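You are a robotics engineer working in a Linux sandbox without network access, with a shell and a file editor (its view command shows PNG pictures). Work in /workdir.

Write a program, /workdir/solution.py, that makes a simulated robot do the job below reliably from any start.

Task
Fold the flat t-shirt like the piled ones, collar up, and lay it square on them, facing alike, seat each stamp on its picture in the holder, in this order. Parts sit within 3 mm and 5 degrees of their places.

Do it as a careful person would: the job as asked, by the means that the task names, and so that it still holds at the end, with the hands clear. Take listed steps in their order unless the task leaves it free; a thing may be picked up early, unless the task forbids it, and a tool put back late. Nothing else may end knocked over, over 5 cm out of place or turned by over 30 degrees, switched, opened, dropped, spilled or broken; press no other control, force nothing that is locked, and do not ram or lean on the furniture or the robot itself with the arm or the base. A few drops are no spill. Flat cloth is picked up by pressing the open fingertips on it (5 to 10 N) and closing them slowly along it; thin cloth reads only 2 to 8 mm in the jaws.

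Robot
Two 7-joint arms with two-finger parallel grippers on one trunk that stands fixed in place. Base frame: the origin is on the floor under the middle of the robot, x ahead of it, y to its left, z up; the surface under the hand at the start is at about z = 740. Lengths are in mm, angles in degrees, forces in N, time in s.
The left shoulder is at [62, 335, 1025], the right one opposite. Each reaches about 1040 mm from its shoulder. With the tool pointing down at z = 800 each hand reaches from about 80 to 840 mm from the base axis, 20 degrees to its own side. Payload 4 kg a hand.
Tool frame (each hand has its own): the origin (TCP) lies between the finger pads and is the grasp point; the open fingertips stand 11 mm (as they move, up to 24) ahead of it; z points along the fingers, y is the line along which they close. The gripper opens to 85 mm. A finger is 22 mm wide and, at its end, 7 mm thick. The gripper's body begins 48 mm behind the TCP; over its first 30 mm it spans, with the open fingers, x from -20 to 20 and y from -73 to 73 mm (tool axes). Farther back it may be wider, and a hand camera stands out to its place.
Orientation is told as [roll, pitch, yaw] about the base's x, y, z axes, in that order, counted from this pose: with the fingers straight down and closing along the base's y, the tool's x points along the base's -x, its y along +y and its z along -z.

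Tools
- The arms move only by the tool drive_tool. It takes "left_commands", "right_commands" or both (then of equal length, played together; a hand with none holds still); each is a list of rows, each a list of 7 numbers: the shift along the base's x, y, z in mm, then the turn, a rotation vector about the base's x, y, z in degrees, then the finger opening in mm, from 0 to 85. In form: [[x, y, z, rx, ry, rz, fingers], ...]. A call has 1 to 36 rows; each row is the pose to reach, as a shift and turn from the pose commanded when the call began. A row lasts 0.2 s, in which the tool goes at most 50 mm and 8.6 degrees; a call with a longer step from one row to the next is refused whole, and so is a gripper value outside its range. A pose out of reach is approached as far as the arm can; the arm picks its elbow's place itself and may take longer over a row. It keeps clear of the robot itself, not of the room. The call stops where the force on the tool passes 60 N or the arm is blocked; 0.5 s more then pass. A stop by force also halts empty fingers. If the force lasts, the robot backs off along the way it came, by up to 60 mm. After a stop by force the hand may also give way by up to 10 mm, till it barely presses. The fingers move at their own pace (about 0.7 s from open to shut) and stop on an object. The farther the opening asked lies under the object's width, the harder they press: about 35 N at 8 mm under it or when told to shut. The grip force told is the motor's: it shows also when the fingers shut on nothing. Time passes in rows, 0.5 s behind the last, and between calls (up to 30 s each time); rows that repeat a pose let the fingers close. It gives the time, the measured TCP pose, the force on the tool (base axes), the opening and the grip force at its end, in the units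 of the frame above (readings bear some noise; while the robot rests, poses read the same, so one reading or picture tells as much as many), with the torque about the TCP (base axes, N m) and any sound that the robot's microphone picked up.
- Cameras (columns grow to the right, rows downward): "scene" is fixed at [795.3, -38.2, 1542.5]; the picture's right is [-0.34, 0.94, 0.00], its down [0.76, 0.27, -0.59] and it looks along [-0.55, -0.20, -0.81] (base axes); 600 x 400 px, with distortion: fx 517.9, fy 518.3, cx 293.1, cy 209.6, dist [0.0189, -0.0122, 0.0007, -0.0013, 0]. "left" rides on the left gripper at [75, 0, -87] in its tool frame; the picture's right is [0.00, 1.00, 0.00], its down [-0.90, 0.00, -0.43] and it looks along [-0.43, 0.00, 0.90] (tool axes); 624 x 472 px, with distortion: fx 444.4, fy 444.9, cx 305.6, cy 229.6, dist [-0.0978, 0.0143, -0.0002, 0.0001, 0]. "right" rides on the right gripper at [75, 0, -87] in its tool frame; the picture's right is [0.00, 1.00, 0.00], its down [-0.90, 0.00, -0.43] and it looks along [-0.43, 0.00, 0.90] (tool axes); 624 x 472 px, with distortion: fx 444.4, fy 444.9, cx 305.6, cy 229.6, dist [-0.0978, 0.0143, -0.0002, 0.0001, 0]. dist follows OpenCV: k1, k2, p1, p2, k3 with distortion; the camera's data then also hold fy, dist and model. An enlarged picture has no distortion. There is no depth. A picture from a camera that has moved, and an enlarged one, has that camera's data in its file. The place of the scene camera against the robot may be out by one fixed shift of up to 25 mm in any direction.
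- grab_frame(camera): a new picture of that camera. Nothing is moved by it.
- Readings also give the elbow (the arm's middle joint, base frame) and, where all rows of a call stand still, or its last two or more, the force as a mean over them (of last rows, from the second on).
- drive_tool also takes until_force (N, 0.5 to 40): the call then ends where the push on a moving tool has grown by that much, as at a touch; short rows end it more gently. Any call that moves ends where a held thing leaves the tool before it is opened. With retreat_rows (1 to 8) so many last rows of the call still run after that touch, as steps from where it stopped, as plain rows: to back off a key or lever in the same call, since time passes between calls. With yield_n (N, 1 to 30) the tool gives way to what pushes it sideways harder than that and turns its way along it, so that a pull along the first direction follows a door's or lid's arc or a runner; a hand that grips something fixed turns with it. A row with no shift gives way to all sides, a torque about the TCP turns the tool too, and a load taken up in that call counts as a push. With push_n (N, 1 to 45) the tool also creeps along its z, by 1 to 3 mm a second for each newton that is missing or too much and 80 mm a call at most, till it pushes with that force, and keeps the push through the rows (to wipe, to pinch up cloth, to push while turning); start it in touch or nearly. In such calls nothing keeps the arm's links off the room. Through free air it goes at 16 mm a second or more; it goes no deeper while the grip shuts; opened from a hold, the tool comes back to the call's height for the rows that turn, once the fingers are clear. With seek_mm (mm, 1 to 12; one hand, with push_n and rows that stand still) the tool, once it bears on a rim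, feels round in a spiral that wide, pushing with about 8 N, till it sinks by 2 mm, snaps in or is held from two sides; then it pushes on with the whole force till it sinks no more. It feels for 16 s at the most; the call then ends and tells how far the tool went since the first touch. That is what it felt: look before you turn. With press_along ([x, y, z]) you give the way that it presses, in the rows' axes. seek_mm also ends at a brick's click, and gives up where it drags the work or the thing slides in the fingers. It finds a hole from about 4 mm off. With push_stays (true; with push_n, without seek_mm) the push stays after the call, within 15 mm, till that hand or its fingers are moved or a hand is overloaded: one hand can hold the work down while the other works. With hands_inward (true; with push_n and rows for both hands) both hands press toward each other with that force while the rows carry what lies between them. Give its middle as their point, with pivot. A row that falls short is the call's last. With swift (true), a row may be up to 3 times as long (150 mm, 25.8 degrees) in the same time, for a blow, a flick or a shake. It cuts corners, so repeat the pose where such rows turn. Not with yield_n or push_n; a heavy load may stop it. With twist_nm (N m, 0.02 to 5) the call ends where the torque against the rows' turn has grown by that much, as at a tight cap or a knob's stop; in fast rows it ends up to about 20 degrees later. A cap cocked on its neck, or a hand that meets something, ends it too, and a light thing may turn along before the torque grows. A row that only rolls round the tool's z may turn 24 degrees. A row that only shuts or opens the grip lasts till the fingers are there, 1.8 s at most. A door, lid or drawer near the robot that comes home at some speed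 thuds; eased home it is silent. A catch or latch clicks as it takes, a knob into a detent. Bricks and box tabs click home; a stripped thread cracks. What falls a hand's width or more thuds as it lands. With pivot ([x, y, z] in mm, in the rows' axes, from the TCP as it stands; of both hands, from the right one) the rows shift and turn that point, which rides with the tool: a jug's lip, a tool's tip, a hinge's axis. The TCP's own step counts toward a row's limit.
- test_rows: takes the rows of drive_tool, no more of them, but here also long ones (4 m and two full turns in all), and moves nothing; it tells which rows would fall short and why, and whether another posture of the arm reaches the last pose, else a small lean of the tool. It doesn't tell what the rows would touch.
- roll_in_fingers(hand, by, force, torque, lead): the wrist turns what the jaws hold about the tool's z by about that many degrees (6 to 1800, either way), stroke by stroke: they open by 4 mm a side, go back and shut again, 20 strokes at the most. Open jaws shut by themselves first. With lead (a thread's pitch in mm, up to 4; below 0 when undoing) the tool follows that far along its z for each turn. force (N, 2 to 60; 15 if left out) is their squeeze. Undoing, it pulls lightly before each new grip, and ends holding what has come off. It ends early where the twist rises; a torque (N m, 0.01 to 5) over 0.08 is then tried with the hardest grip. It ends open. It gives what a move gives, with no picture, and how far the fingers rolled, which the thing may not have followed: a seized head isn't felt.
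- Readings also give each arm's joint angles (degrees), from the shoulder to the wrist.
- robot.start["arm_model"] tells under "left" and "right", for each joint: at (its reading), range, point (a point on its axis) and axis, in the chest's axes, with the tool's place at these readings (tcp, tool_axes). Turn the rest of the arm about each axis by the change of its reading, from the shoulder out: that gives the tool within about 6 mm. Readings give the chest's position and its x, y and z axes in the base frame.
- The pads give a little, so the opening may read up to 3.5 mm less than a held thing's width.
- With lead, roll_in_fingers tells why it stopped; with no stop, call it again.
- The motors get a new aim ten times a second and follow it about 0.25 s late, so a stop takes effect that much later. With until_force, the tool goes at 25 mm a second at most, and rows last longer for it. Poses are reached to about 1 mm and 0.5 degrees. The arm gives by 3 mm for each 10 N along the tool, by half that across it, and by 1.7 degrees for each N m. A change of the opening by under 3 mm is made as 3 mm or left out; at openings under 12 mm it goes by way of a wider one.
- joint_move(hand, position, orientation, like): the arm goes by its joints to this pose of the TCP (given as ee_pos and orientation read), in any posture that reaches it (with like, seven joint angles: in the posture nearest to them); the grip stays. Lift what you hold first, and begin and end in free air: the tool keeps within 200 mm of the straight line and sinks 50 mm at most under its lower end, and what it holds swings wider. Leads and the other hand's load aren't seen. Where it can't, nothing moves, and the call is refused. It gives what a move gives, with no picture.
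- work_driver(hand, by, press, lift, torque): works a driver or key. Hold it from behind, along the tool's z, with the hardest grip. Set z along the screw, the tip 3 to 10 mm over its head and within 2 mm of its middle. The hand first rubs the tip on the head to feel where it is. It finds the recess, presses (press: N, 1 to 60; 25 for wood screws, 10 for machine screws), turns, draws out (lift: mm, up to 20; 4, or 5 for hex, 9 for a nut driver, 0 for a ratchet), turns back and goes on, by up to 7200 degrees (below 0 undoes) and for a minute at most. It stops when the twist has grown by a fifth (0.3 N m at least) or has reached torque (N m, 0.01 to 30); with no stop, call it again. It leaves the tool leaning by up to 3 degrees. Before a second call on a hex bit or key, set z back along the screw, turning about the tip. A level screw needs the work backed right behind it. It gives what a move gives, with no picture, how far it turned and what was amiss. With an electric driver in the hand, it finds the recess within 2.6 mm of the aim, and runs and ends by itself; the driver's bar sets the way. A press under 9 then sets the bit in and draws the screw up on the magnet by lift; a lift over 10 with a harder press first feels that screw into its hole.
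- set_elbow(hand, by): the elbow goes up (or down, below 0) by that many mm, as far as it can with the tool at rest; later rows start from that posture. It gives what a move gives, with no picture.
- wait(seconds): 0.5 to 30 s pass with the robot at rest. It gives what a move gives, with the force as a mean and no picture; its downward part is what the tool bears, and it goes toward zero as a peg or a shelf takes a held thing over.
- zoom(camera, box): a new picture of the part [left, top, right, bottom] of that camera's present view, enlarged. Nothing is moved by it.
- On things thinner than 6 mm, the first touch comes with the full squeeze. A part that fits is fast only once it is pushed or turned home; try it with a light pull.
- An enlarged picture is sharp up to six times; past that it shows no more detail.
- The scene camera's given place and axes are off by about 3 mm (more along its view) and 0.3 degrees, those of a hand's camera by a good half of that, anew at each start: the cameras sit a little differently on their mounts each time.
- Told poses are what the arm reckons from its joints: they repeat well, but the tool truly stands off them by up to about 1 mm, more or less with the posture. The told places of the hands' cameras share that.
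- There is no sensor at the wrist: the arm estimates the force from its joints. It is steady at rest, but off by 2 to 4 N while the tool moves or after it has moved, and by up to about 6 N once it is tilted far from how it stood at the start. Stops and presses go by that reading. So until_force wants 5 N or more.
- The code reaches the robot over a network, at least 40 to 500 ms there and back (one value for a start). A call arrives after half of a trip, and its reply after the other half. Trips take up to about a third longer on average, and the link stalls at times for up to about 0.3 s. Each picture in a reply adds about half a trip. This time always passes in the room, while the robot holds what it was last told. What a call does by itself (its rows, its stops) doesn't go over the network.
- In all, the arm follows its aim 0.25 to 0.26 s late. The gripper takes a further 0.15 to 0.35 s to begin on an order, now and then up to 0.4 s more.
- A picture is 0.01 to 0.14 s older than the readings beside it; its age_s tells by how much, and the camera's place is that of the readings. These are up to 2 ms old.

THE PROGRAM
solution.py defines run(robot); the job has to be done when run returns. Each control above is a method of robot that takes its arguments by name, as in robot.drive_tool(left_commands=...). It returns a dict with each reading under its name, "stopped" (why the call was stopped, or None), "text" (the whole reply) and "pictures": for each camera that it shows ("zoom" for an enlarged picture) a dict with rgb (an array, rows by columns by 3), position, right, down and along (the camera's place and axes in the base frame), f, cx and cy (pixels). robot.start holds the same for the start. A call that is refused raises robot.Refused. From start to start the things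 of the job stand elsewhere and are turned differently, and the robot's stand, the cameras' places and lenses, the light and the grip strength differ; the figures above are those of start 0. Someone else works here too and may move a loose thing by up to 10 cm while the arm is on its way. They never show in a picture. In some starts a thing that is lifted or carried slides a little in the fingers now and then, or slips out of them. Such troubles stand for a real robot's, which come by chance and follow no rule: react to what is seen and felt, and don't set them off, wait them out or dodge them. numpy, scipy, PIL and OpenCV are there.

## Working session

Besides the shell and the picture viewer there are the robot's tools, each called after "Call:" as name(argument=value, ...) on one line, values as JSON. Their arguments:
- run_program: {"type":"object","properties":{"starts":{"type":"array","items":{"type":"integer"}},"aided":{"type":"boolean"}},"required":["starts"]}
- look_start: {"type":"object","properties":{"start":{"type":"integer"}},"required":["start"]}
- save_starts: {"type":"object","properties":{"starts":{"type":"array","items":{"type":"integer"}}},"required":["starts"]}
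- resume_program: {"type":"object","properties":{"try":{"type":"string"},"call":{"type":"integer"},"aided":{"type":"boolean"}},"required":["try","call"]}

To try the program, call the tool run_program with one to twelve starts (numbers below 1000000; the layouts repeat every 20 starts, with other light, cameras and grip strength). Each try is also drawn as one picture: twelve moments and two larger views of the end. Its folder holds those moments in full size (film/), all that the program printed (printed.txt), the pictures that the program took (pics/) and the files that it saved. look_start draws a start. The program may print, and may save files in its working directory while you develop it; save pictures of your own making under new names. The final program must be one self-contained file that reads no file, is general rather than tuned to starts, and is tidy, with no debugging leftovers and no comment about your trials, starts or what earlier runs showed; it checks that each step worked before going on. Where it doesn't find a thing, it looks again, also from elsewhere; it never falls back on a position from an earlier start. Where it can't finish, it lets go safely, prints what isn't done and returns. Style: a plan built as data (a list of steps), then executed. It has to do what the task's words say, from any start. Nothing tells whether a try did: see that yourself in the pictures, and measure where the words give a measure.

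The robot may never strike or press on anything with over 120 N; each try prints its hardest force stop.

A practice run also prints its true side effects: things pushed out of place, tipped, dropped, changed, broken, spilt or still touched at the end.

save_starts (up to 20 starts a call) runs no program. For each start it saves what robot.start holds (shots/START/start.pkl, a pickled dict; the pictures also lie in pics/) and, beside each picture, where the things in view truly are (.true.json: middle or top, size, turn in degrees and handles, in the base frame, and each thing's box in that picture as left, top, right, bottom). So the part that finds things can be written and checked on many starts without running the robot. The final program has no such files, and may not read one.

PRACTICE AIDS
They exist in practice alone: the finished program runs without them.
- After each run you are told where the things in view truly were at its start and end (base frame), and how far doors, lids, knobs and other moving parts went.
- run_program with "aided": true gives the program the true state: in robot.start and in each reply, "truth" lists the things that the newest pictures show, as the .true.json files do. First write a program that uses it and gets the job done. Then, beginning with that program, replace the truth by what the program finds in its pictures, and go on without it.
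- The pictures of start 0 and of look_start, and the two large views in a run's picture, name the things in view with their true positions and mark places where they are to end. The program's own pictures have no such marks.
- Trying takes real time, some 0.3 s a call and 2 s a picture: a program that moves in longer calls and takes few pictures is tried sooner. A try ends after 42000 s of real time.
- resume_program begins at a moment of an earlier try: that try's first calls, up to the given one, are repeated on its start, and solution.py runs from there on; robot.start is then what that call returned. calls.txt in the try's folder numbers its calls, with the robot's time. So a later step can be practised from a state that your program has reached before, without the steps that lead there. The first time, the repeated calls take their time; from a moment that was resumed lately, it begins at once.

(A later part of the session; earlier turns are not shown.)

```bash
cd /workdir && cat src/c_stamps.py src/z_plan.py
```

```text
# ---------------------------------------------------------------- seeing stamps

STAMP_SIDE, STAMP_TOP = 45.0, 19.0   # side of a stamp's pictured top, and its height over the table
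LABEL_SIDE, LABEL_TOP = 40.0, 7.5    # the same for the picture on a pocket's floor
SEATED_TOP = LABEL_TOP + STAMP_TOP
HOLDER_TOP, HOLDER_SIDES, POCKET_PITCH = 15.0, (68.0, 192.0), 62.0
PATCH = np.stack(np.meshgrid(*[np.linspace(-0.41, 0.41, 75)] * 2, indexing="ij"), -1)
FIT_RANGE = np.array([8.0, 8.0, 45.0, 20.0, 45.0, 45.0])
TILT_COST = 0.015
SURE = 0.65                          # a drawing is recognised from this likeness on


class Face(namedtuple("Face", "x y height angle pitch roll", defaults=[0.0, 0.0])):
    """Where a square picture lies: its middle, the way its top points, and its tilts."""

    @property
    def spot(self):
        return np.array([self.x, self.y])

    @property
    def place(self):
        return np.array([self.x, self.y, TABLE + self.height])

    @property
    def axes(self):
        return Rotation.from_euler("ZYX", self[3:], degrees=True).as_matrix()

    @property
    def tilt(self):
        return math.hypot(self.pitch, self.roll)

    def points(self, offsets):
        return self.place + np.asarray(offsets) @ self.axes[:, :2].T

    def seen_at(self, height, picture):
        """The level face at a known height on the same line of sight."""
        x, y = back_project(picture, project(picture, self.place), height)[0]
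        return Face(x, y, height, self.angle)

    def settled(self, height, picture):
        """The level face at a known height if this one lies about so, or else itself."""
        return self.seen_at(height, picture) if self.tilt < 3.5 and abs(self.height - height) < 9 else self

    def twin(self, picture):
        """The face that is tilted the other way to the line of sight, and so looks nearly the same."""
        sight = picture["position"] - self.place
        axes = (np.eye(3) - 2 * np.outer(sight, sight) / (sight @ sight)) @ self.axes * [1, 1, -1]
        return Face(*self[:3], *Rotation.from_matrix(axes).as_euler("ZYX", degrees=True))


def ink(picture, place, blur=0.7):
    """How much darker than its ground each pixel is, for fine lines as far off as `place`."""
    scale = picture["f"] / max((place - picture["position"]) @ picture["along"], 80.0)
    grey = cv2.GaussianBlur(picture["rgb"][..., :2].mean(-1).astype(np.float32), (0, 0), 0.6) + 4
    brush = cv2.getStructuringElement(cv2.MORPH_ELLIPSE, (2 * round(2.5 * scale) + 1,) * 2)
    return cv2.GaussianBlur(1 - grey / cv2.morphologyEx(grey, cv2.MORPH_CLOSE, brush), (0, 0), blur * scale)


def standard(values):
    values = values - values.mean()
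    return (values / max(np.linalg.norm(values), 1e-9)).ravel()


def likeness(patch, drawing):
    """The correlation of their fine detail, which tells a written word from a mere edge."""
    patch, drawing = (standard(layer - cv2.GaussianBlur(layer, (0, 0), 4)) for layer in (patch, drawing))
    return patch @ drawing


def agrees(face, other, distance, angle):
    return np.linalg.norm(face.place - other.place) < distance and abs(wrapped(face.angle - other.angle)) < angle


def search(picture, layer, drawing, side, near, reach, turn):
    """A few different faces, within about `reach` and `turn` of the face `near`, that look most like a drawing."""
    size = 37
    pitch = np.ptp(PATCH) * side / (size - 1)
    template = cv2.resize(drawing, (size, size), interpolation=cv2.INTER_AREA)
    half = round(reach / pitch) + size
    steps = np.arange(-half, half + 1) * pitch
    field = sample(picture, layer, near.points(np.stack(np.meshgrid(steps, steps, indexing="ij"), -1)))
    field += np.random.default_rng(0).normal(0, 0.1 * template.std(), field.shape).astype(np.float32)
    found, best = [], []
    for angle in np.arange(-turn, turn + 1, 6.0):
        turned = cv2.warpAffine(field, cv2.getRotationMatrix2D((half, half), -angle, 1), field.shape,
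                                borderMode=cv2.BORDER_REFLECT)
        _, score, _, (column, row) = cv2.minMaxLoc(cv2.matchTemplate(turned, template, cv2.TM_CCOEFF_NORMED))
        face = near._replace(angle=near.angle + angle)
        x, y, _ = face.points((np.array([row, column]) + size // 2 - half) * pitch)
        found.append((score, face._replace(x=x, y=y)))
    for _, face in sorted(found, reverse=True):
        if not any(agrees(face, other, 15, 15) for other in best):
            best.append(face)
    return best[:6]


def refine(picture, layer, drawing, side, rough):
    """The face, near the face `rough`, on which the layer shows a drawing best."""
    u, v = PATCH[..., 0], PATCH[..., 1]
    shadings = [np.ones_like(drawing)] + [drawing * shade for shade in (1, u, v, u * u, u * v, v * v)]
    basis = np.linalg.qr(np.stack([shading.ravel() for shading in shadings], 1))[0]

    def face(figures):
        """The figures shift the face across the line of sight and along it, turn it and tilt it."""
        x, y, nearer, *turns = (figures - 1) * FIT_RANGE
        place = rough.place + [x, y, 0]
        sight = picture["position"] - place
        return Face(*(place + sight / sight[2] * nearer - [0, 0, TABLE]), *np.add(rough[3:], turns))

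    def misfit(figures):
        """What the drawing, however it is shaded, leaves unexplained; a tilt has to earn its place."""
        seen = standard(sample(picture, layer, face(figures).points(PATCH * side)))
        tilts = np.array(face(figures)[4:])
        return np.concatenate([seen - basis @ (basis.T @ seen), TILT_COST * tilts / math.hypot(1, *tilts / 8)])
    return face(optimize.least_squares(misfit, np.ones(6), diff_step=5e-3, bounds=(0, 2), max_nfev=30).x)


def locate(picture, drawing, side, near, reach, turn, blind=False):
    """Finds a drawing on a square of the given side, apart from the `blind` pixels; None if it is not there.

    It is sought in a blurred picture, which forgives a tilt, and then fitted in the sharp one.
    """
    sharp, soft = (np.where(blind, 0, ink(picture, near.place, blur)) for blur in (0.7, 1.4))
    sketch = cv2.GaussianBlur(drawing, (0, 0), 2.4, borderType=cv2.BORDER_CONSTANT)

    def score(face):
        return likeness(sample(picture, sharp, face.points(PATCH * side)), drawing)
    for rough in search(picture, soft, sketch, side, near, reach, turn):
        face = refine(picture, sharp, drawing, side, refine(picture, soft, sketch, side, rough))
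        LOG("score %.2f" % score(face), quiet=True)
        if face.height > 0 and score(face) > SURE:
            twin = face.twin(picture)
            if face.tilt > 10 and twin.tilt < 60:
                return max(face, refine(picture, sharp, drawing, side, twin), key=score)
            return face
    return None


def blue_mask(picture):
    """The pixels that are much bluer than the grey ones."""
    red, _, blue = (cv2.GaussianBlur(picture["rgb"].astype(np.float32), (0, 0), 0.8) + 4).transpose(2, 0, 1)
    ratio = blue / red
    grey = ratio[(ratio > 0.6) & (ratio < 1.25)]
    return ndimage.binary_opening(ratio > max(1.12, 1.42 * np.median(grey) if grey.size else 0), iterations=1)


def stance(tilt):
    """The height of the middle of a stamp's upper face, when it rests on the table with this tilt."""
    return np.dot(heading(tilt), [STAMP_TOP, STAMP_SIDE / 2])


def rubber_face(picture):
    """The red rubber of a stamp that lies upside down or stands on its edge; None if there is none."""
    seen = colours(picture)
    red = (seen.yellow < -0.8) & (seen.yellow + seen.warm < 0.6) & (seen.warm > 1.0)
    for blob in blobs(picture, red, seen.hidden, STAMP_TOP, 40):
        spot, sides, angle = cv2.minAreaRect(blob.rim.astype(np.float32))
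        LOG("rubber", np.round(spot), np.round(sides), round(angle))
        if not blob.cut and 30 < max(sides) < 60:
            tilt = math.degrees(math.acos(min(min(sides) / max(sides) / 0.93, 1.0)))
            face = Face(*spot, STAMP_TOP, angle + 90 * (sides[0] < sides[1]))
            return face.seen_at(stance(tilt), picture)._replace(roll=tilt)
    return None


class Pocket:
    """A pocket of the holder, with the drawing on its floor and what is known of its stamp."""

    def __init__(self, label, drawing):
        self.label, self.drawing = label, drawing
        self.stamp = None     # the face of it that was last seen
        self.upright = True   # whether that is its drawing, and not its rubber
        self.filled = False


def find_holder(job, offset=(15, 25)):
    """The holder's frame, which points across it and away from the robot, with a picture from `offset` beside it."""
    arms = job.arms
    spots = [job.pile.frame.spot(job.pile.length + 90, 0.0), (600, -300), (760, -300), (620, -80), (380, -120)]
    for spot in spots:
        for _ in range(3):
            eye = np.clip(np.add(spot, offset), [480, -360], [800, 0])
            arms.move({"right": camera_on(eye - [60, 25], eye, 280)})
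            picture = arms.picture("right")
            found = blobs(picture, blue_mask(picture), colours(picture).hidden, HOLDER_TOP, 1500)
            if not found:
                break
            spot, sides, angle = cv2.minAreaRect(found[0].rim.astype(np.float32))
            fits = np.abs(np.subtract(sorted(sides), HOLDER_SIDES)).max() < 12
            if fits and not found[0].cut and np.linalg.norm(spot - eye) < np.linalg.norm(offset) + 50:
                return Frame(spot, wrapped(angle + 90 * (sides[0] > sides[1]), 180)), picture
    raise Trouble("the holder is not to be seen")


def read_holder(job):
    """Takes the drawing on the floor of each pocket from an enlarged picture."""
    for offset in ((15, 25), (45, 10), (-5, 45), (45, 50)):
        frame, picture = find_holder(job, offset)
        picture = job.arms.zoom(picture, "right", [frame.point(along, across, HOLDER_TOP)
                                                   for along in (-45, 45) for across in (-108, 108)])
        blue = blue_mask(picture)
        holes = ndimage.binary_opening(ndimage.binary_fill_holes(blue) & ~blue, iterations=5)
        spots = sorted((blob.middle for blob in blobs(picture, holes, np.zeros_like(blue), LABEL_TOP, 900)),
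                       key=lambda spot: frame.local(spot)[1])
        if len(spots) == 3:
            scale = np.linalg.norm(spots[2] - spots[0]) / (2 * POCKET_PITCH)
            labels = [Face(*spot, LABEL_TOP, bearing(spots[2] - spots[0]) - 90) for spot in spots]
            layer = ink(picture, labels[1].place)
            job.pockets = [Pocket(label, sample(picture, layer, label.points(PATCH * LABEL_SIDE * scale)))
                           for label in labels]
            return
    raise Trouble("the holder's pictures cannot be read")


def place_holder(job, pocket, label):
    """Notes where one pocket's picture lies, and with it the others and the stamps seated on them."""
    for index, other in enumerate(job.pockets):
        x, y, _ = label.points([0, (index - job.pockets.index(pocket)) * POCKET_PITCH])
        other.label = Face(x, y, LABEL_TOP, label.angle)
        if other.filled:
            other.stamp = other.label._replace(height=SEATED_TOP)


def follow_holder(job):
    frame, _ = find_holder(job)
    place_holder(job, job.pockets[1], Face(*frame.origin, LABEL_TOP, frame.angle))


def find_stamps(job, lost=None):
    """Looks over the table till it has seen every stamp, or only the stamp of the pocket `lost`."""
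    arms = job.arms
    missing = [pocket for pocket in job.pockets if pocket is lost or not pocket.filled]
    beside = job.pile.frame.spot(job.pile.length / 2 + 20, 185.0)
    for shift in ((0, 0), (200, 0), (200, -130), (-80, 30), (0, 170), (220, 170), (0, -130), (300, -60)):
        eye = np.clip(beside + shift + [60, 0], [490, -320], [800, 20])
        arms.move({"right": camera_on(eye - [105, 0], eye, 380)})
        picture = arms.picture("right")
        middle, cloth = Face(*(eye - [105, 0]), STAMP_TOP, 0.0), cloth_pixels(picture)
        for pocket in list(missing):
            face = locate(picture, pocket.drawing, STAMP_SIDE, middle, 260, 180, cloth | label_pixels(picture, pocket))
            if face:
                pocket.stamp, pocket.upright = face.settled(STAMP_TOP, picture), True
                missing.remove(pocket)
        if lost in missing and (rubber := rubber_face(picture)):
            lost.stamp, lost.upright = rubber, False
            return
        if not missing or (lost and lost not in missing):
            return
    raise Trouble("a stamp is not to be seen")


def label_pixels(picture, pocket):
    """The pixels of a pocket's own picture, which must not be taken for its stamp."""
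    pixels = np.zeros(picture["rgb"].shape[:2], np.uint8)
    corners = pocket.label.points(np.array([(1, 1), (1, -1), (-1, -1), (-1, 1)]) * LABEL_SIDE / 2)
    outline = project(picture, corners)
    if outline.min() > -1000:
        cv2.fillConvexPoly(pixels, outline.round().astype(np.int32), 1)
    seen = colours(picture)
    return (pixels > 0) & (pixels.any() and np.median(seen.warm[pixels > 0]) < 0.08)


def cloth_pixels(picture):
    return ndimage.binary_opening(ndimage.binary_closing(cloth_mask(colours(picture)), iterations=3), iterations=8)


# ---------------------------------------------------------------- handling stamps

STAMP_OPENING = 57.0   # of the fingers round a stamp
STAMP_GRIP = 36.0      # opening asked to hold one
STAMP_REACH = 22.0     # at a stamp's width the fingertips stand this far ahead of the TCP
GRIP_DEPTH = 12.0      # they reach this far down its sides
LOOK_RISE = 55.0       # height of the fingertips over a face that is measured
CARRY_GAP = 13.0       # a stamp that slips this high over things hardly falls, yet leaves the fingers and drags nothing
TURNED_OVER = Face(570.0, -80.0, 0.0, -90.0, 0.0, 60.0)   # here the arm has room to end a quarter turn
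SHOULDER = np.array([62.0, -335.0])
WRIST_ROOM = 280.0     # nearer to the shoulder than this, the wrist makes the elbow swing out to the wall
WRIST_REACH = 715.0    # and it gets no farther than this
NEAR_WALL = 76.0       # this far to the right of the pile's middle, an upright hand comes close to the wall
MOST_TURN = 34.0       # the wrist follows a stamp that is turned this far to the left


def over_face(face, rise, opening=STAMP_OPENING):
    """The right hand's pose with its fingertips `rise` over a face, closing from its top to its bottom."""
    axes = face.axes @ tool_axes(270)
    return {"right": Pose(face.place + [0, 0, rise] - STAMP_REACH * axes[:, 2], axes, opening)}


def room(job, spots, height=0.0, but=None):
    """How far each spot is from the pile, the holder and the stamps, as far as they stand over `height`."""
    pile, label = job.pile, job.pockets[1].label
    boxes = [(Frame(pile.middle, pile.frame.angle), (pile.length, pile.width(40, 170)), 2 * PILE_TOP),
             (Frame(label.spot, label.angle), HOLDER_SIDES, HOLDER_TOP)]
    boxes += [(Frame(pocket.stamp.spot, pocket.stamp.angle), (STAMP_SIDE, STAMP_SIDE), pocket.stamp.height)
< truncated lines 297-486 >
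...ace(*(stamp.spot + (seen.spot - stamp.spot) @ closing * closing), STAMP_TOP, stamp.angle)
        self.in_tool = np.linalg.inv(self.tool()) @ rigid(self.top.place, self.top.axes)

    def tool(self):
        return rigid(*self.arms.pose("right")[:2])

    def views(self, picture, slides):
        """What a picture shows at the stamp's top, had it slid down by these lengths."""
        layer = ink({**self.first, "rgb": picture["rgb"]}, self.top.place)
        points = self.top.points(PATCH * STAMP_SIDE)
        return np.array([standard(sample(self.first, layer, points - [0, 0, slide])) for slide in slides])

    def look(self):
        """Measures how far the stamp has slid down between the fingers, and gives the picture."""
        picture = self.arms.picture("right")
        slides = np.arange(-2, GRIP_DEPTH, 0.2)
        scores = self.views(picture, slides) @ self.views(self.first, [0.0])[0]
        LOG("hold %.1f %.2f" % (slides[scores.argmax()], scores.max()))
        if scores.max() < 0.7 or not holds_stamp(self.arms):
            raise Trouble("the stamp has slipped")
        self.slid = slides[scores.argmax()]
        return picture

    def putting(self, face, foot):
        """The hand's pose that holds the stamp level over a face, with its foot at a height over the table."""
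        goal = rigid(face._replace(height=foot + STAMP_TOP + self.slid).place, face.axes) @ np.linalg.inv(self.in_tool)
        return {"right": Pose(goal[:3, 3], goal[:3, :3], STAMP_GRIP)}

    def foot(self):
        return (self.tool() @ self.in_tool)[2, 3] - self.slid - STAMP_TOP - TABLE


def holder_in_place(picture, label):
    """Whether the rim beside a pocket, which a held stamp leaves in view, is where it was measured."""
    blue = blue_mask(picture).astype(np.float32)
    rim = label._replace(height=HOLDER_TOP)
    inside = sample(picture, blue, rim.points([(along, 29) for along in (-30, -15, 0, 15, 30)]))
    outside = sample(picture, blue, rim.points([(-39, 29), (39, 29)]))
    return inside.min() > 0.5 > outside.max()


def carry_stamp(job, pocket, hold):
    """Carries the stamp low, round the other things to the holder's left end, and along it to just over its pocket."""
    arms, stamp, label = job.arms, pocket.stamp, pocket.label
    entry = Face(*label.points([0, (3 - job.pockets.index(pocket)) * POCKET_PITCH + 5])[:2], 0.0, label.angle)
    way = free_way(job, pocket, stamp.spot, entry.spot)
    foot = carry_height(job, pocket, way)
    LOG("way", np.round(way).tolist(), foot)
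    arms.go(*(hold.putting(Face(*spot, 0.0, angle), foot)
              for spot, angle in zip(way, [stamp.angle] * 2 + [label.angle] * 2)), pace=25)
    hold.look()
    foot = carry_height(job, pocket, [entry.spot, label.spot])
    arms.go(hold.putting(entry, foot), hold.putting(label, foot), pace=12)
    if not holder_in_place(hold.look(), label):
        raise Trouble("the holder has moved")
    arms.go(hold.putting(label, HOLDER_TOP + 4), pace=10)


def insert_stamp(job, pocket, hold):
    arms = job.arms
    stop = arms.move(hold.putting(pocket.label, LABEL_TOP - 3), pace=3, until_force=8)
    LOG("insert", round(hold.foot(), 1), (stop or "")[:60])
    if hold.foot() > LABEL_TOP + 2.5:
        arms.set_fingers(["right"], [STAMP_GRIP] * 3, push_n=10, seek_mm=4, press_along=[0, 0, -1])
        LOG("seek", round(hold.foot(), 1), arms.readings["text"][:300])
    if hold.foot() > LABEL_TOP + 3:
        raise Trouble("the stamp does not go into its pocket")
    arms.go({"right": arms.shifted("right", [0, 0, 2 if stop else 4])})
    arms.set_fingers(["right"], [STAMP_OPENING])
    pocket.stamp, pocket.filled = pocket.label._replace(height=SEATED_TOP), True


def seat_stamp(job, index):
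    """Takes a stamp to its pocket, or first to a better spot, and looks anew each time till it is seen to sit there."""
    pocket = job.pockets[index]
    for _ in range(12):
        measure_stamp(job, pocket)
        if pocket.filled and not is_seated(pocket):
            follow_holder(job)
            measure_stamp(job, pocket)
            pocket.filled = is_seated(pocket)
        if pocket.filled:
            return
        if is_handy(job, pocket):
            measure_pocket(job, pocket)
            measure_stamp(job, pocket)
        grasp = best_grasp(job, pocket)
        LOG("grasp", np.round(grasp), is_handy(job, pocket))
        try:
            grip_stamp(job.arms, grasp)
            if is_handy(job, pocket):
                hold = Hold(job.arms, pocket.drawing, pocket.stamp)
                carry_stamp(job, pocket, hold)
                insert_stamp(job, pocket, hold)
        except Trouble as trouble:
            print("trying again:", trouble)
        release_stamp(job, pocket, grasp)
    raise Trouble("the stamp could not be seated")


def check_holder(job):
    """Sees that every stamp still sits in its pocket, and seats any again that does not."""
    for index in reversed(range(len(job.pockets))):
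        seat_stamp(job, index)


# ---------------------------------------------------------------- the plan

class Job:
    """The arms, and what has been seen of the things."""

    def __init__(self, robot):
        self.arms = Arms(robot)
        self.shirt = self.body_width = self.pile = self.pockets = None
        self.shirt_stayed = False   # whether two looks in a row showed the shirt in the same place


def make_room(job):
    job.arms.go({"left": Pose(PARK["left"] + [-30, 200, 0], tool_axes(250), 85.0)})


def clear_hands(job):
    job.arms.park()


PLAN = [
    ("find the pile and the shirt", survey, ()),
    ("fold the shirt's left side under", tuck_side, (1,)),
    ("fold the shirt's right side under", tuck_side, (-1,)),
    ("fold the shirt in half onto the pile", fold_onto_pile, ()),
    ("check the shirt on the pile", check_pile, ()),
    ("take the left hand aside", make_room, ()),
    ("read the pictures in the holder", read_holder, ()),
    ("find the stamps", find_stamps, ()),
    ("seat the stamp of the right pocket", seat_stamp, (0,)),
    ("seat the stamp of the middle pocket", seat_stamp, (1,)),
    ("seat the stamp of the left pocket", seat_stamp, (2,)),
    ("check the stamps in the holder", check_holder, ()),
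    ("take the hands clear", clear_hands, ()),
]


def run(robot):
    job = Job(robot)
    for index, (name, step, arguments) in enumerate(PLAN):
        try:
            step(job, *arguments)
        except Exception as trouble:
            print("stopped, since", trouble)
            print("not done:", "; ".join(name for name, _, _ in PLAN[index:]))
            with contextlib.suppress(robot.Refused):
                job.arms.let_go()
            return
        print("done:", name)
```

```bash
cd /workdir && cat dev/t12.py dev/dbg.py dev/el2.py dev/ev3.py && ./build.sh dbg.py t12.py && sed -n 295,490p src/c_stamps.py
```

```text
# full job with debug log; joints logged too
_d2=Arms.drive
def _j(self,rows,**o):
    r=_d2(self,rows,**o)
    if 'right' in rows: LOG('     J',np.round(self.readings['right_joint angles']).astype(int).tolist())
    return r
Arms.drive=_j
LOG('variant',0,'W')
_print=print
def print(*a,**k):
    if not(a and a[0]=='done:'): _print(*a,**k)

# ---- development only
import time as _time, sys as _sys
_T0=_time.time(); _drive=Arms.drive; _N=[0]; HOOK=[None]; _LOG=open('dbg.txt','w')
def _logged(self,rows,**o):
    r=_drive(self,rows,**o); L=self.readings; f=lambda v:' '.join('%.0f'%x for x in v)
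    fr=_sys._getframe(1)
    while fr.f_code.co_name in ('move','go','set_fingers'): fr=fr.f_back
    print('  #%s t%.0f w%.0f'%(fr.f_code.co_name[:8],L['time_s'],_time.time()-_T0),' | '.join('%s %s F %s op %.1f E %s j7 %.0f'%(h[0],f(self.tips(h)),f(L[h+'_force']),L[h+'_opening'],f(L[h+'_elbow']),L[h+'_joint angles'][6]) for h in rows),(r or '')[:160],flush=True,file=_LOG)
    if HOOK[0]: HOOK[0](self,fr.f_code.co_name,rows,o)
    return r
Arms.drive=_logged
def zoom_at(arms,P,half):
    pic=arms.robot.start['pictures'].get('scene') or arms.picture('scene')
    arms.robot.start['pictures']['scene']=pic
    x,y=project(pic,P); r=half*pic['f']/((np.array(P)-pic['position'])@pic['along'])
    x=np.clip(x,r,600-r); y=np.clip(y,r*.75,400-r*.75)
    if x>-1e3: arms.robot.zoom(camera='scene',box=[int(max(0,x-r)),int(max(0,y-r*.75)),int(min(600,x+r)),int(min(400,y+r*.75))])
def hook_cloth(arms,name,rows,o):
    if name in ('tuck_side','fold_onto_pile') and arms.asked['left']==0:
        P=(arms.tips('left')+arms.tips('right'))/2; P[2]=(P[2]+740)/2
        zoom_at(arms,P,300)
def LOG(*a,quiet=False):
    if not quiet: print(*a,flush=True,file=_LOG)
np.set_printoptions(suppress=True,precision=1,linewidth=200)
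Outline.__str__=lambda self:"%.0f x %.0f mm at %.0f, %.0f, turned %.1f degrees"%(self.length,np.ptp(self.rim[:,1]),*self.frame.spot(self.length/2,0.0),self.frame.angle)
"""per step: least forward offset of the right elbow when it is within 45 mm (in y) of the shoulder or beyond"""
import sys,glob,re,collections
R=collections.defaultdict(list)
for r in sys.argv[1:]:
  for d in glob.glob(f'runs/{r}_*/dbg.txt'):
    for l in open(d):
        m=re.search(r'#(\S+) .*r (\S+) (\S+) (\S+) F .* E (\S+) (\S+) (\S+) j7 (\S+)',l)
        if m and re.search(r'(\| |w\d+ )r ',l):
            x,y=float(m[5])-62,float(m[6])+335
            R[m[1]].append((round((x*x+y*y)**.5),x,y,m[2],m[3],m[4],d.split('/')[1]))
for k,v in R.items():
    v.sort(); print(k.ljust(9),len(v),'nearest',*['(%d,%d tip %s %s %s)'%e[1:6] for e in v[:3]],'| most right (%d,%d tip %s %s %s %s)'%min(v,key=lambda e:e[2])[1:])
"""usage: ev3.py run... : strip edges and laid edges relative to the collar; dev/m.jpg = finals, dev/s.jpg = strips (last run)"""
import sys,glob,re,json,os; sys.path.insert(0,'dev')
from cam import load
exec(open('src/a_base.py').read()+open('src/b_cloth.py').read())
def pile(p,h):
    b=[b for b in cloth_blobs(p,h) if not b.cut and b.area>25000 and np.ptp(b.rim,axis=0).max()<340]
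    return Outline(b[0]) if b else None
def rect(p,F,us,vs,h):
    u,v=np.meshgrid(us,vs,indexing='ij'); P=np.concatenate([F.spot(u,v),np.full(u.shape+(1,),TABLE+h)],-1)
    im=np.stack([sample(p,p['rgb'][...,c].astype(np.float32),P) for c in range(3)],-1)
    return np.clip(im*200/np.percentile(im,95),0,255).astype(np.uint8).copy()
def save(name,tiles,n):
    while len(tiles)%n: tiles.append(np.zeros_like(tiles[0]))
    cv2.imwrite(name,np.vstack([np.hstack(tiles[i:i+n]) for i in range(0,len(tiles),n)])[...,::-1],[1,90])
np.set_printoptions(precision=1,suppress=True,linewidth=200)
for r in sys.argv[1:]:
  rows=[];tiles=[];strips=[]
  for d in sorted(glob.glob(f'runs/{r}_*'),key=lambda d:int(d.split('start')[1])):
    S=[]
    for f in sorted(glob.glob(d+'/pics/*_left.png')):
        p=load(f)
        if abs(p['position'][2]-1310)>15: continue
        b=[b for b in cloth_blobs(p,5.) if not b.cut and b.area>45000 and np.ptp(b.rim[:,0])>300]
        if b: S.append((Outline(b[0]),p))
    try: b=[s for s,_ in S if 215<s.width(30,200)<300][-1]; c,pc=[s for s in S if s[0].width(30,200)<215][0]
    except IndexError: print(d,'no strip'); continue
    e=lambda s,side,u: side*(np.median(s.edge(side,np.arange(u-15,u+15)))-s.collar)
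    im=rect(pc,c.frame,np.arange(470,-20,-1.),np.arange(120,-120,-1.),5); cv2.putText(im,d[14:],(2,14),0,.45,(0,0,255),1); strips.append(im)
    ps=[p for p in map(load,sorted(glob.glob(d+'/pics/*_right.png'))) if abs(p['position'][2]-1170)<15]
    B=pile(ps[-2],PILE_RIM); T=pile(ps[-1],LAID_RIM); F=B.frame; L=B.length
    if T is None: print(d,'no laid'); continue
    rim=F.local(T.frame.spot(*T.rim.T)); col=F.local(T.frame.spot(T.length,T.collar))[1]
    top=rim[rim[:,0]>130]; low=rim[(rim[:,0]>20)&(rim[:,0]<50)]
    row=[e(b,1,220),e(c,1,220),e(c,-1,220),c.width(200,240),top[:,1].max()-col-e(c,1,370),col-top[:,1].min()-e(c,-1,370),np.ptp(rim[:,1]),T.width(20,40),np.ptp(rim[:,0]),rim[:,1].max(),rim[:,1].min(),rim[:,0].min(),rim[:,0].max()-L,T.collar,T.frame.angle-F.angle]
    rows.append(row)
    v=''
    if os.path.exists(d+'/dbg.txt'): v=open(d+'/dbg.txt').readline().split()[-1]
    print(d[14:].ljust(4),v,'L1 %2.0f | L %3.0f R %3.0f W %3.0f | flare %3.0f %3.0f | max %3.0f min %3.0f len %3.0f | v %3.0f %4.0f u %2.0f %2.0f | col %3.0f ang %4.1f'%tuple(row))
    im=rect(ps[-1],F,np.arange(270,-40,-.9),np.arange(140,-140,-.9),54); px=lambda u,v:(int((140-v)/.9),int((270-u)/.9))
    cv2.rectangle(im,px(L/2+114.5,94.5),px(L/2-114.5,-94.5),(255,0,0),1); cv2.putText(im,d[14:]+' '+v,(2,14),0,.45,(0,0,255),1); tiles.append(im)
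  R=np.array(rows); print(r,'mean',R.mean(0)); print(r,'sd  ',R.std(0))
save('dev/m.jpg',tiles,4); save('dev/s.jpg',strips,6)
             (Frame(label.spot, label.angle), HOLDER_SIDES, HOLDER_TOP)]
    boxes += [(Frame(pocket.stamp.spot, pocket.stamp.angle), (STAMP_SIDE, STAMP_SIDE), pocket.stamp.height)
              for pocket in job.pockets if pocket is not but]
    return np.min([np.linalg.norm(np.maximum(np.abs(frame.local(spots)) - np.divide(sides, 2), 0), axis=-1)
                   + (np.inf if top <= height else 0.0) for frame, sides, top in boxes], axis=0)


def free_way(job, pocket, start, end):
    """Four spots of a short way that keeps a pocket's stamp off the other things, on which it could tumble."""
    lanes = job.pockets[1].label.y + np.arange(130, 400, 20)
    ways = np.array([[start, (start[0] + leave, lane), (end[0] + arrive, lane), end]
                     for lane in lanes for leave in (0, 40, 80) for arrive in (-80, -40, 0, 40)])
    crowding = np.maximum(70 - room(job, np.linspace(ways[:, :-1], ways[:, 1:], 25), but=pocket), 0) / 10
    lengths = np.linalg.norm(np.diff(ways, axis=1), axis=2)
    return ways[((1 + (crowding ** 2).mean(0)) * lengths).sum(1).argmin()]


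def carry_height(job, pocket, way):
    """The height over the table at which the foot of a pocket's stamp clears everything on a way."""
    spots = np.linspace(way[:-1], way[1:], 25)
    return CARRY_GAP + next(height for height in np.arange(HOLDER_TOP, 200)
                            if room(job, spots, height, pocket).min() > 34)


def wall_roll(job, *faces):
    """The roll that keeps the hand off the wall at these faces."""
    return -12 if min(face.y for face in faces) < job.pile.middle[1] - NEAR_WALL else 0


def best_grasp(job, pocket):
    """The stamp's face, turned by quarters and rolled about the closing line as the arm and the fingers need it."""
    stamp = pocket.stamp
    angle = (stamp.angle - MOST_TURN) % 90 + MOST_TURN - 90

    def cost(grasp):
        pose = over_face(grasp, 0)["right"]
        wrist = np.linalg.norm((pose.place - WRIST * pose.axes[:, 2])[:2] - SHOULDER)
        fingers = grasp.points([(side * (STAMP_OPENING / 2 + 4), edge) for side in (-1, 1) for edge in (-11, 0, 11)])
        gap = room(job, fingers, grasp.height - GRIP_DEPTH + 3, pocket).min()
        slope = abs(stamp.axes[:2, 2] @ heading(grasp.angle))
        left_over = min(abs(wrapped(stamp.angle - grasp.angle + end)) for end in (0, -90)) * pocket.upright
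        return (30 * max(7 - gap, 0) + 3 * max(WRIST_ROOM - wrist, wrist - WRIST_REACH, 0) + 400 * slope ** 2
                + abs(grasp.roll - wished) + left_over / 3 + abs(grasp.angle - angle) / 9)
    if pocket.upright:
        rolls, wished = range(-24, 25, 6), wall_roll(job, stamp, pocket.label)
    else:
        rolls, wished = range(-30, 1, 6), TURNED_OVER.roll - 90
    return min((Face(*stamp[:3], angle + turn, 0.0, roll) for turn in (0, -90) for roll in rolls), key=cost)


def hover(arms, face):
    """Comes to the place from which faces are measured, on a way above all that lies on the table."""
    pose, goal = arms.pose("right"), over_face(face, LOOK_RISE)["right"]
    if np.linalg.norm(pose.place[:2] - face.spot) > 70 or abs(wrapped(attitude(pose.axes)[0] - 270 - face.angle)) > 30:
        level = max(TABLE + 150, goal.place[2])
        arms.go({"right": Pose(np.array([*pose.place[:2], max(level, pose.place[2])]), pose.axes, STAMP_OPENING)},
                {"right": goal._replace(place=np.array([*goal.place[:2], level]))}, {"right": goal})
    else:
        arms.go({"right": goal}, pace=25)


def measure(arms, drawing, side, face, view, height):
    """A face measured from over the face `view`, or None; it is set level at `height` if it shows about so.

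    Stamps and pockets are all measured from the same place of the camera, so that its errors cancel.
    """
    hover(arms, view)
    picture = arms.picture("right")
    seen = locate(picture, drawing, side, face, 20, 24, cloth_pixels(picture))
    LOG("measure", seen and np.round(seen, 1))
    return seen and seen.settled(height, picture)


def measure_pocket(job, pocket):
    for _ in range(5):
        before = pocket.label
        view = before._replace(roll=wall_roll(job, before))
        label = measure(job.arms, pocket.drawing, LABEL_SIDE, before, view, LABEL_TOP)
        if label is None or label.height != LABEL_TOP:
            follow_holder(job)
            continue
        place_holder(job, pocket, label)
        if agrees(label, before, 6, 5):
            return
    raise Trouble("the pocket's picture is not to be seen")


def measure_rubber(arms, face):
    """A stamp's rubber, or None; it is sought from two sides, since it may stand on its edge."""
    arms.rise()
    for shift in (-70, 70):
        eye = np.clip(face.spot + [shift, 0], [440, -340], [800, 20])
        arms.move({"right": camera_on((face.spot + eye) / 2, eye, 300)})
        if rubber := rubber_face(arms.picture("right")):
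            return rubber
    return None


def measure_stamp(job, pocket):
    for _ in range(7):
        before = pocket.stamp
        if pocket.upright:
            height = STAMP_TOP if room(job, before.spot, but=pocket) > 0 else SEATED_TOP
            stamp = measure(job.arms, pocket.drawing, STAMP_SIDE, before, best_grasp(job, pocket), height)
        else:
            stamp = measure_rubber(job.arms, before)
        if stamp is None:
            find_stamps(job, pocket)
            if pocket.stamp.tilt > 20 and agrees(pocket.stamp, before, 6, 5):
                return   # it leans away from the close view, so two views from above have to do
        else:
            pocket.stamp = stamp
            if agrees(stamp, before, 6, 5 if pocket.upright else 360):
                return
    raise Trouble("the stamp is not to be seen from close by")


def is_seated(pocket):
    """Whether the stamp lies level on its pocket's floor, in its place and turned like the picture there."""
    return pocket.stamp.tilt == 0 and agrees(pocket.stamp, pocket.label._replace(height=SEATED_TOP), 7.0, 4.5)


def is_handy(job, pocket):
    """Whether the stamp lies flat on the table so that the hand can take it as it has to be seated."""
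    grasp, stamp = best_grasp(job, pocket), pocket.stamp
    return (pocket.upright and stamp.height == STAMP_TOP and grasp.roll == wall_roll(job, pocket.label)
            and abs(wrapped(grasp.angle - stamp.angle)) < 1 and abs(stamp.angle) < 60)


def holds_stamp(arms):
    return arms.asked["right"] == STAMP_GRIP and abs(arms.opening("right") - STAMP_SIDE) < 4


def grip_stamp(arms, grasp):
    arms.go(over_face(grasp, 18), pace=20)
    corner = 2.5 if grasp.roll else 0.0   # a rolled fingertip reaches lower with its corner
    if arms.move(over_face(grasp, corner - GRIP_DEPTH), pace=10, until_force=8):
        arms.go({"right": arms.shifted("right", [0, 0, 3])})
        if arms.tips("right")[2] > grasp.place[2] - 4:
            raise Trouble("the fingers met something beside the stamp")
    arms.set_fingers(["right"], [STAMP_GRIP])
    if not holds_stamp(arms):
        raise Trouble("the fingers missed the stamp")


def shift_stamp(job, pocket, grasp):
    """Lowers the held stamp on a free spot; an upright one turned toward its pocket's way, any other rolled over."""
    arms, stamp = job.arms, pocket.stamp
    tips, angle = arms.tips("right"), stamp.angle - grasp.angle
    end = min((0, -90), key=lambda end: abs(wrapped(angle + end)))
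    goal = Face(*tips[:2], 0.0, end, 0.0, grasp.roll) if pocket.upright else TURNED_OVER
    spots = job.pile.middle + np.mgrid[0:281:20, 180:361:20].reshape(2, -1).T
    under_hand = spots - 60 * over_face(goal, 0)["right"].axes[:2, 2]
    spots = spots[(spots[:, 0] > 380) & (room(job, [spots, under_hand], but=pocket).min(0) > 60)]
    way = free_way(job, pocket, tips[:2], spots[np.linalg.norm(spots - goal.spot, axis=1).argmin()])
    under_tips = STAMP_SIDE / 2 if stamp.tilt or not pocket.upright else STAMP_TOP - GRIP_DEPTH + 3
    level = max(carry_height(job, pocket, way) + under_tips, tips[2] - TABLE + 8)
    turns = [attitude(arms.pose("right").axes)[0] - 270] * 2 + [goal.angle] * 2
    faces = [Face(*spot, level, turn, 0.0, roll)
             for spot, turn, roll in zip(way, turns, np.linspace(grasp.roll, goal.roll, 4))]
    if not arms.move(*(over_face(face, 0, STAMP_GRIP) for face in faces), pace=25):
        arms.move(over_face(faces[-1], 4 - level, STAMP_GRIP), pace=5, until_force=8)
    pocket.stamp = Face(*arms.tips("right")[:2], STAMP_TOP, wrapped(angle + goal.angle))


def release_stamp(job, pocket, grasp):
    """Sets down a stamp that is still held, and raises the open hand."""
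    arms = job.arms
    if holds_stamp(arms):
        shift_stamp(job, pocket, grasp)
    arms.set_fingers(["right"], [STAMP_OPENING])
    arms.move({"right": arms.shifted("right", [0, 0, 45])}, pace=20)
    if not pocket.upright:
        arms.rise()
        arms.unwind("right")


def rigid(place, axes):
    return np.vstack([np.column_stack([axes, place]), [0, 0, 0, 1]])


class Hold:
    """How a stamp sits in the right hand's fingers."""

    def __init__(self, arms, drawing, stamp):
        """Takes the first view of it, while it still stands on the table and the fingers have centred it."""
        self.arms, self.slid, self.first = arms, 0.0, arms.picture("right")
        seen = locate(self.first, drawing, STAMP_SIDE, stamp, 8, 6)
        if seen is None:
            raise Trouble("another thing is in the fingers")
        closing = heading(stamp.angle)
        self.top = Face(*(stamp.spot + (seen.spot - stamp.spot) @ closing * closing), STAMP_TOP, stamp.angle)
        self.in_tool = np.linalg.inv(self.tool()) @ rigid(self.top.place, self.top.axes)

    def tool(self):
        return rigid(*self.arms.pose("right")[:2])
```

```bash
cd /workdir && python3 dev/ev3.py 039 042 043 | cut -c1-150
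```

```text
285   L1 90 | L  79 R  88 W 168 | flare  30  10 | max 200 min 164 len 249 | v 112  -89 u -13  8 | col -15 ang  4.9
286   L1 87 | L  80 R  80 W 159 | flare  27   2 | max 182 min 159 len 230 | v  93  -89 u  2  9 | col  -9 ang -1.0
287   L1 80 | L  75 R  75 W 151 | flare  16  12 | max 176 min 159 len 234 | v  89  -86 u -2  6 | col   1 ang -0.0
288   L1 81 | L  73 R  77 W 149 | flare  34   7 | max 192 min 156 len 232 | v 106  -86 u -0  5 | col -11 ang  2.5
289   L1 86 | L  70 R  80 W 149 | flare  11   9 | max 177 min 158 len 238 | v  91  -87 u -3 10 | col   1 ang -0.5
290   L1 88 | L  79 R  84 W 162 | flare   5  16 | max 177 min 158 len 235 | v  92  -85 u -0 10 | col   7 ang -0.3
291   L1 84 | L  76 R  86 W 161 | flare  12  18 | max 188 min 161 len 242 | v 103  -85 u -5 11 | col   2 ang  3.7
292   L1 87 | L  82 R  81 W 163 | flare  14  12 | max 187 min 162 len 239 | v 101  -86 u -3  9 | col  -6 ang  2.6
293   L1 86 | L  78 R  75 W 152 | flare  30  11 | max 192 min 162 len 228 | v  89 -103 u  0  2 | col  -6 ang -4.6
294   L1 85 | L  73 R  84 W 157 | flare  14   5 | max 176 min 157 len 231 | v  91  -85 u -3  2 | col  -1 ang  0.1
295   L1 85 | L  77 R  78 W 155 | flare  16  13 | max 181 min 163 len 229 | v  91  -90 u -1  4 | col   0 ang -1.4
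296   L1 84 | L  72 R  83 W 154 | flare  21   4 | max 181 min 163 len 240 | v  88  -93 u -3 10 | col  -5 ang -1.1
039 mean [ 85.2  76.2  80.8 156.8  19.2  10.  184.2 160.1 235.5  95.5 -88.7  -2.6   7.1  -3.5   0.4]
039 sd   [2.7 3.6 4.1 5.6 8.6 4.6 7.4 2.5 6.1 7.5 4.9 3.7 3.1 6.  2.5]
297   L1 84 | L  83 R  71 W 155 | flare  23  14 | max 192 min 163 len 229 | v  91 -101 u  0  5 | col  -1 ang -3.7
298   L1 96 | L  88 R  80 W 169 | flare  12  15 | max 191 min 168 len 236 | v  95  -96 u -1 10 | col  -3 ang  0.8
299   L1 87 | L  88 R  70 W 157 | flare  22  17 | max 195 min 162 len 225 | v  94 -101 u  1  1 | col  -8 ang -2.7
300   L1 83 | L  78 R  81 W 160 | flare  19   9 | max 182 min 164 len 229 | v  94  -88 u  1  7 | col  -4 ang  0.7
301   L1 86 | L  88 R  77 W 165 | flare   8  13 | max 184 min 163 len 234 | v  99  -85 u  2  9 | col  -2 ang  2.0
302   L1 85 | L  81 R  83 W 163 | flare   6  13 | max 182 min 167 len 241 | v  91  -91 u -2 13 | col   2 ang  0.2
303   L1 86 | L  71 R  86 W 157 | flare  13  10 | max 182 min 160 len 231 | v  87  -95 u  3 10 | col   8 ang -3.5
304   L1 84 | L  77 R  82 W 159 | flare  20   7 | max 184 min 161 len 232 | v  89  -95 u -4  3 | col  -4 ang -1.9
305   L1 87 | L  77 R  91 W 169 | flare  11  19 | max 197 min 163 len 242 | v  94 -103 u -11  7 | col   9 ang -1.3
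306   L1 84 | L  80 R  75 W 156 | flare  16  17 | max 191 min 159 len 237 | v  98  -93 u -3  7 | col   2 ang -1.6
307   L1 83 | L  78 R  75 W 153 | flare  15  10 | max 182 min 158 len 229 | v  92  -90 u -4  0 | col  -3 ang -0.6
308   L1 80 | L  72 R  86 W 158 | flare  18  20 | max 186 min 160 len 230 | v  96  -90 u -1  3 | col   8 ang  0.2
042 mean [ 85.5  80.2  79.8 160.   15.4  13.6 187.2 162.3 232.9  93.3 -93.9  -1.4   6.2   0.3  -0.9]
042 sd   [3.6 5.4 6.2 5.  5.2 4.  5.5 2.9 5.1 3.4 5.4 3.7 3.7 5.3 1.7]
309   L1 89 | L  77 R  91 W 168 | flare  28   0 | max 201 min 164 len 239 | v  95 -106 u -6  4 | col  -9 ang -2.3
310   L1 84 | L  78 R  83 W 161 | flare  16  14 | max 186 min 161 len 235 | v  89  -97 u -2  8 | col   2 ang -3.3
311   L1 86 | L  87 R  83 W 170 | flare   4  12 | max 189 min 170 len 232 | v  95  -94 u -2  6 | col  -1 ang  0.6
312   L1 85 | L  75 R  88 W 163 | flare  37   5 | max 201 min 162 len 235 | v 112  -89 u -5  3 | col -11 ang  3.8
313   L1 84 | L  87 R  84 W 172 | flare  14   8 | max 189 min 169 len 240 | v  90  -99 u -10  3 | col  -5 ang -1.3
314   L1 88 | L  83 R  90 W 174 | flare  -4   1 | max 174 min 166 len 216 | v  88  -86 u 12 -1 | col   4 ang  0.1
315   L1 87 | L  78 R  83 W 162 | flare  38   6 | max 202 min 172 len 235 | v  96 -106 u -2  7 | col -14 ang -2.1
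316   L1 86 | L  86 R  79 W 165 | flare   8  15 | max 192 min 162 len 228 | v 100  -93 u  4  9 | col   1 ang  0.3
043 mean [ 86.1  81.4  85.1 166.6  17.7   7.7 192.  165.7 232.5  95.6 -96.4  -1.3   4.9  -4.1  -0.5]
043 sd   [ 1.7  4.6  3.9  4.6 14.7  5.2  8.8  4.   7.2  7.2  6.9  6.4  3.1  6.2  2.1]
```

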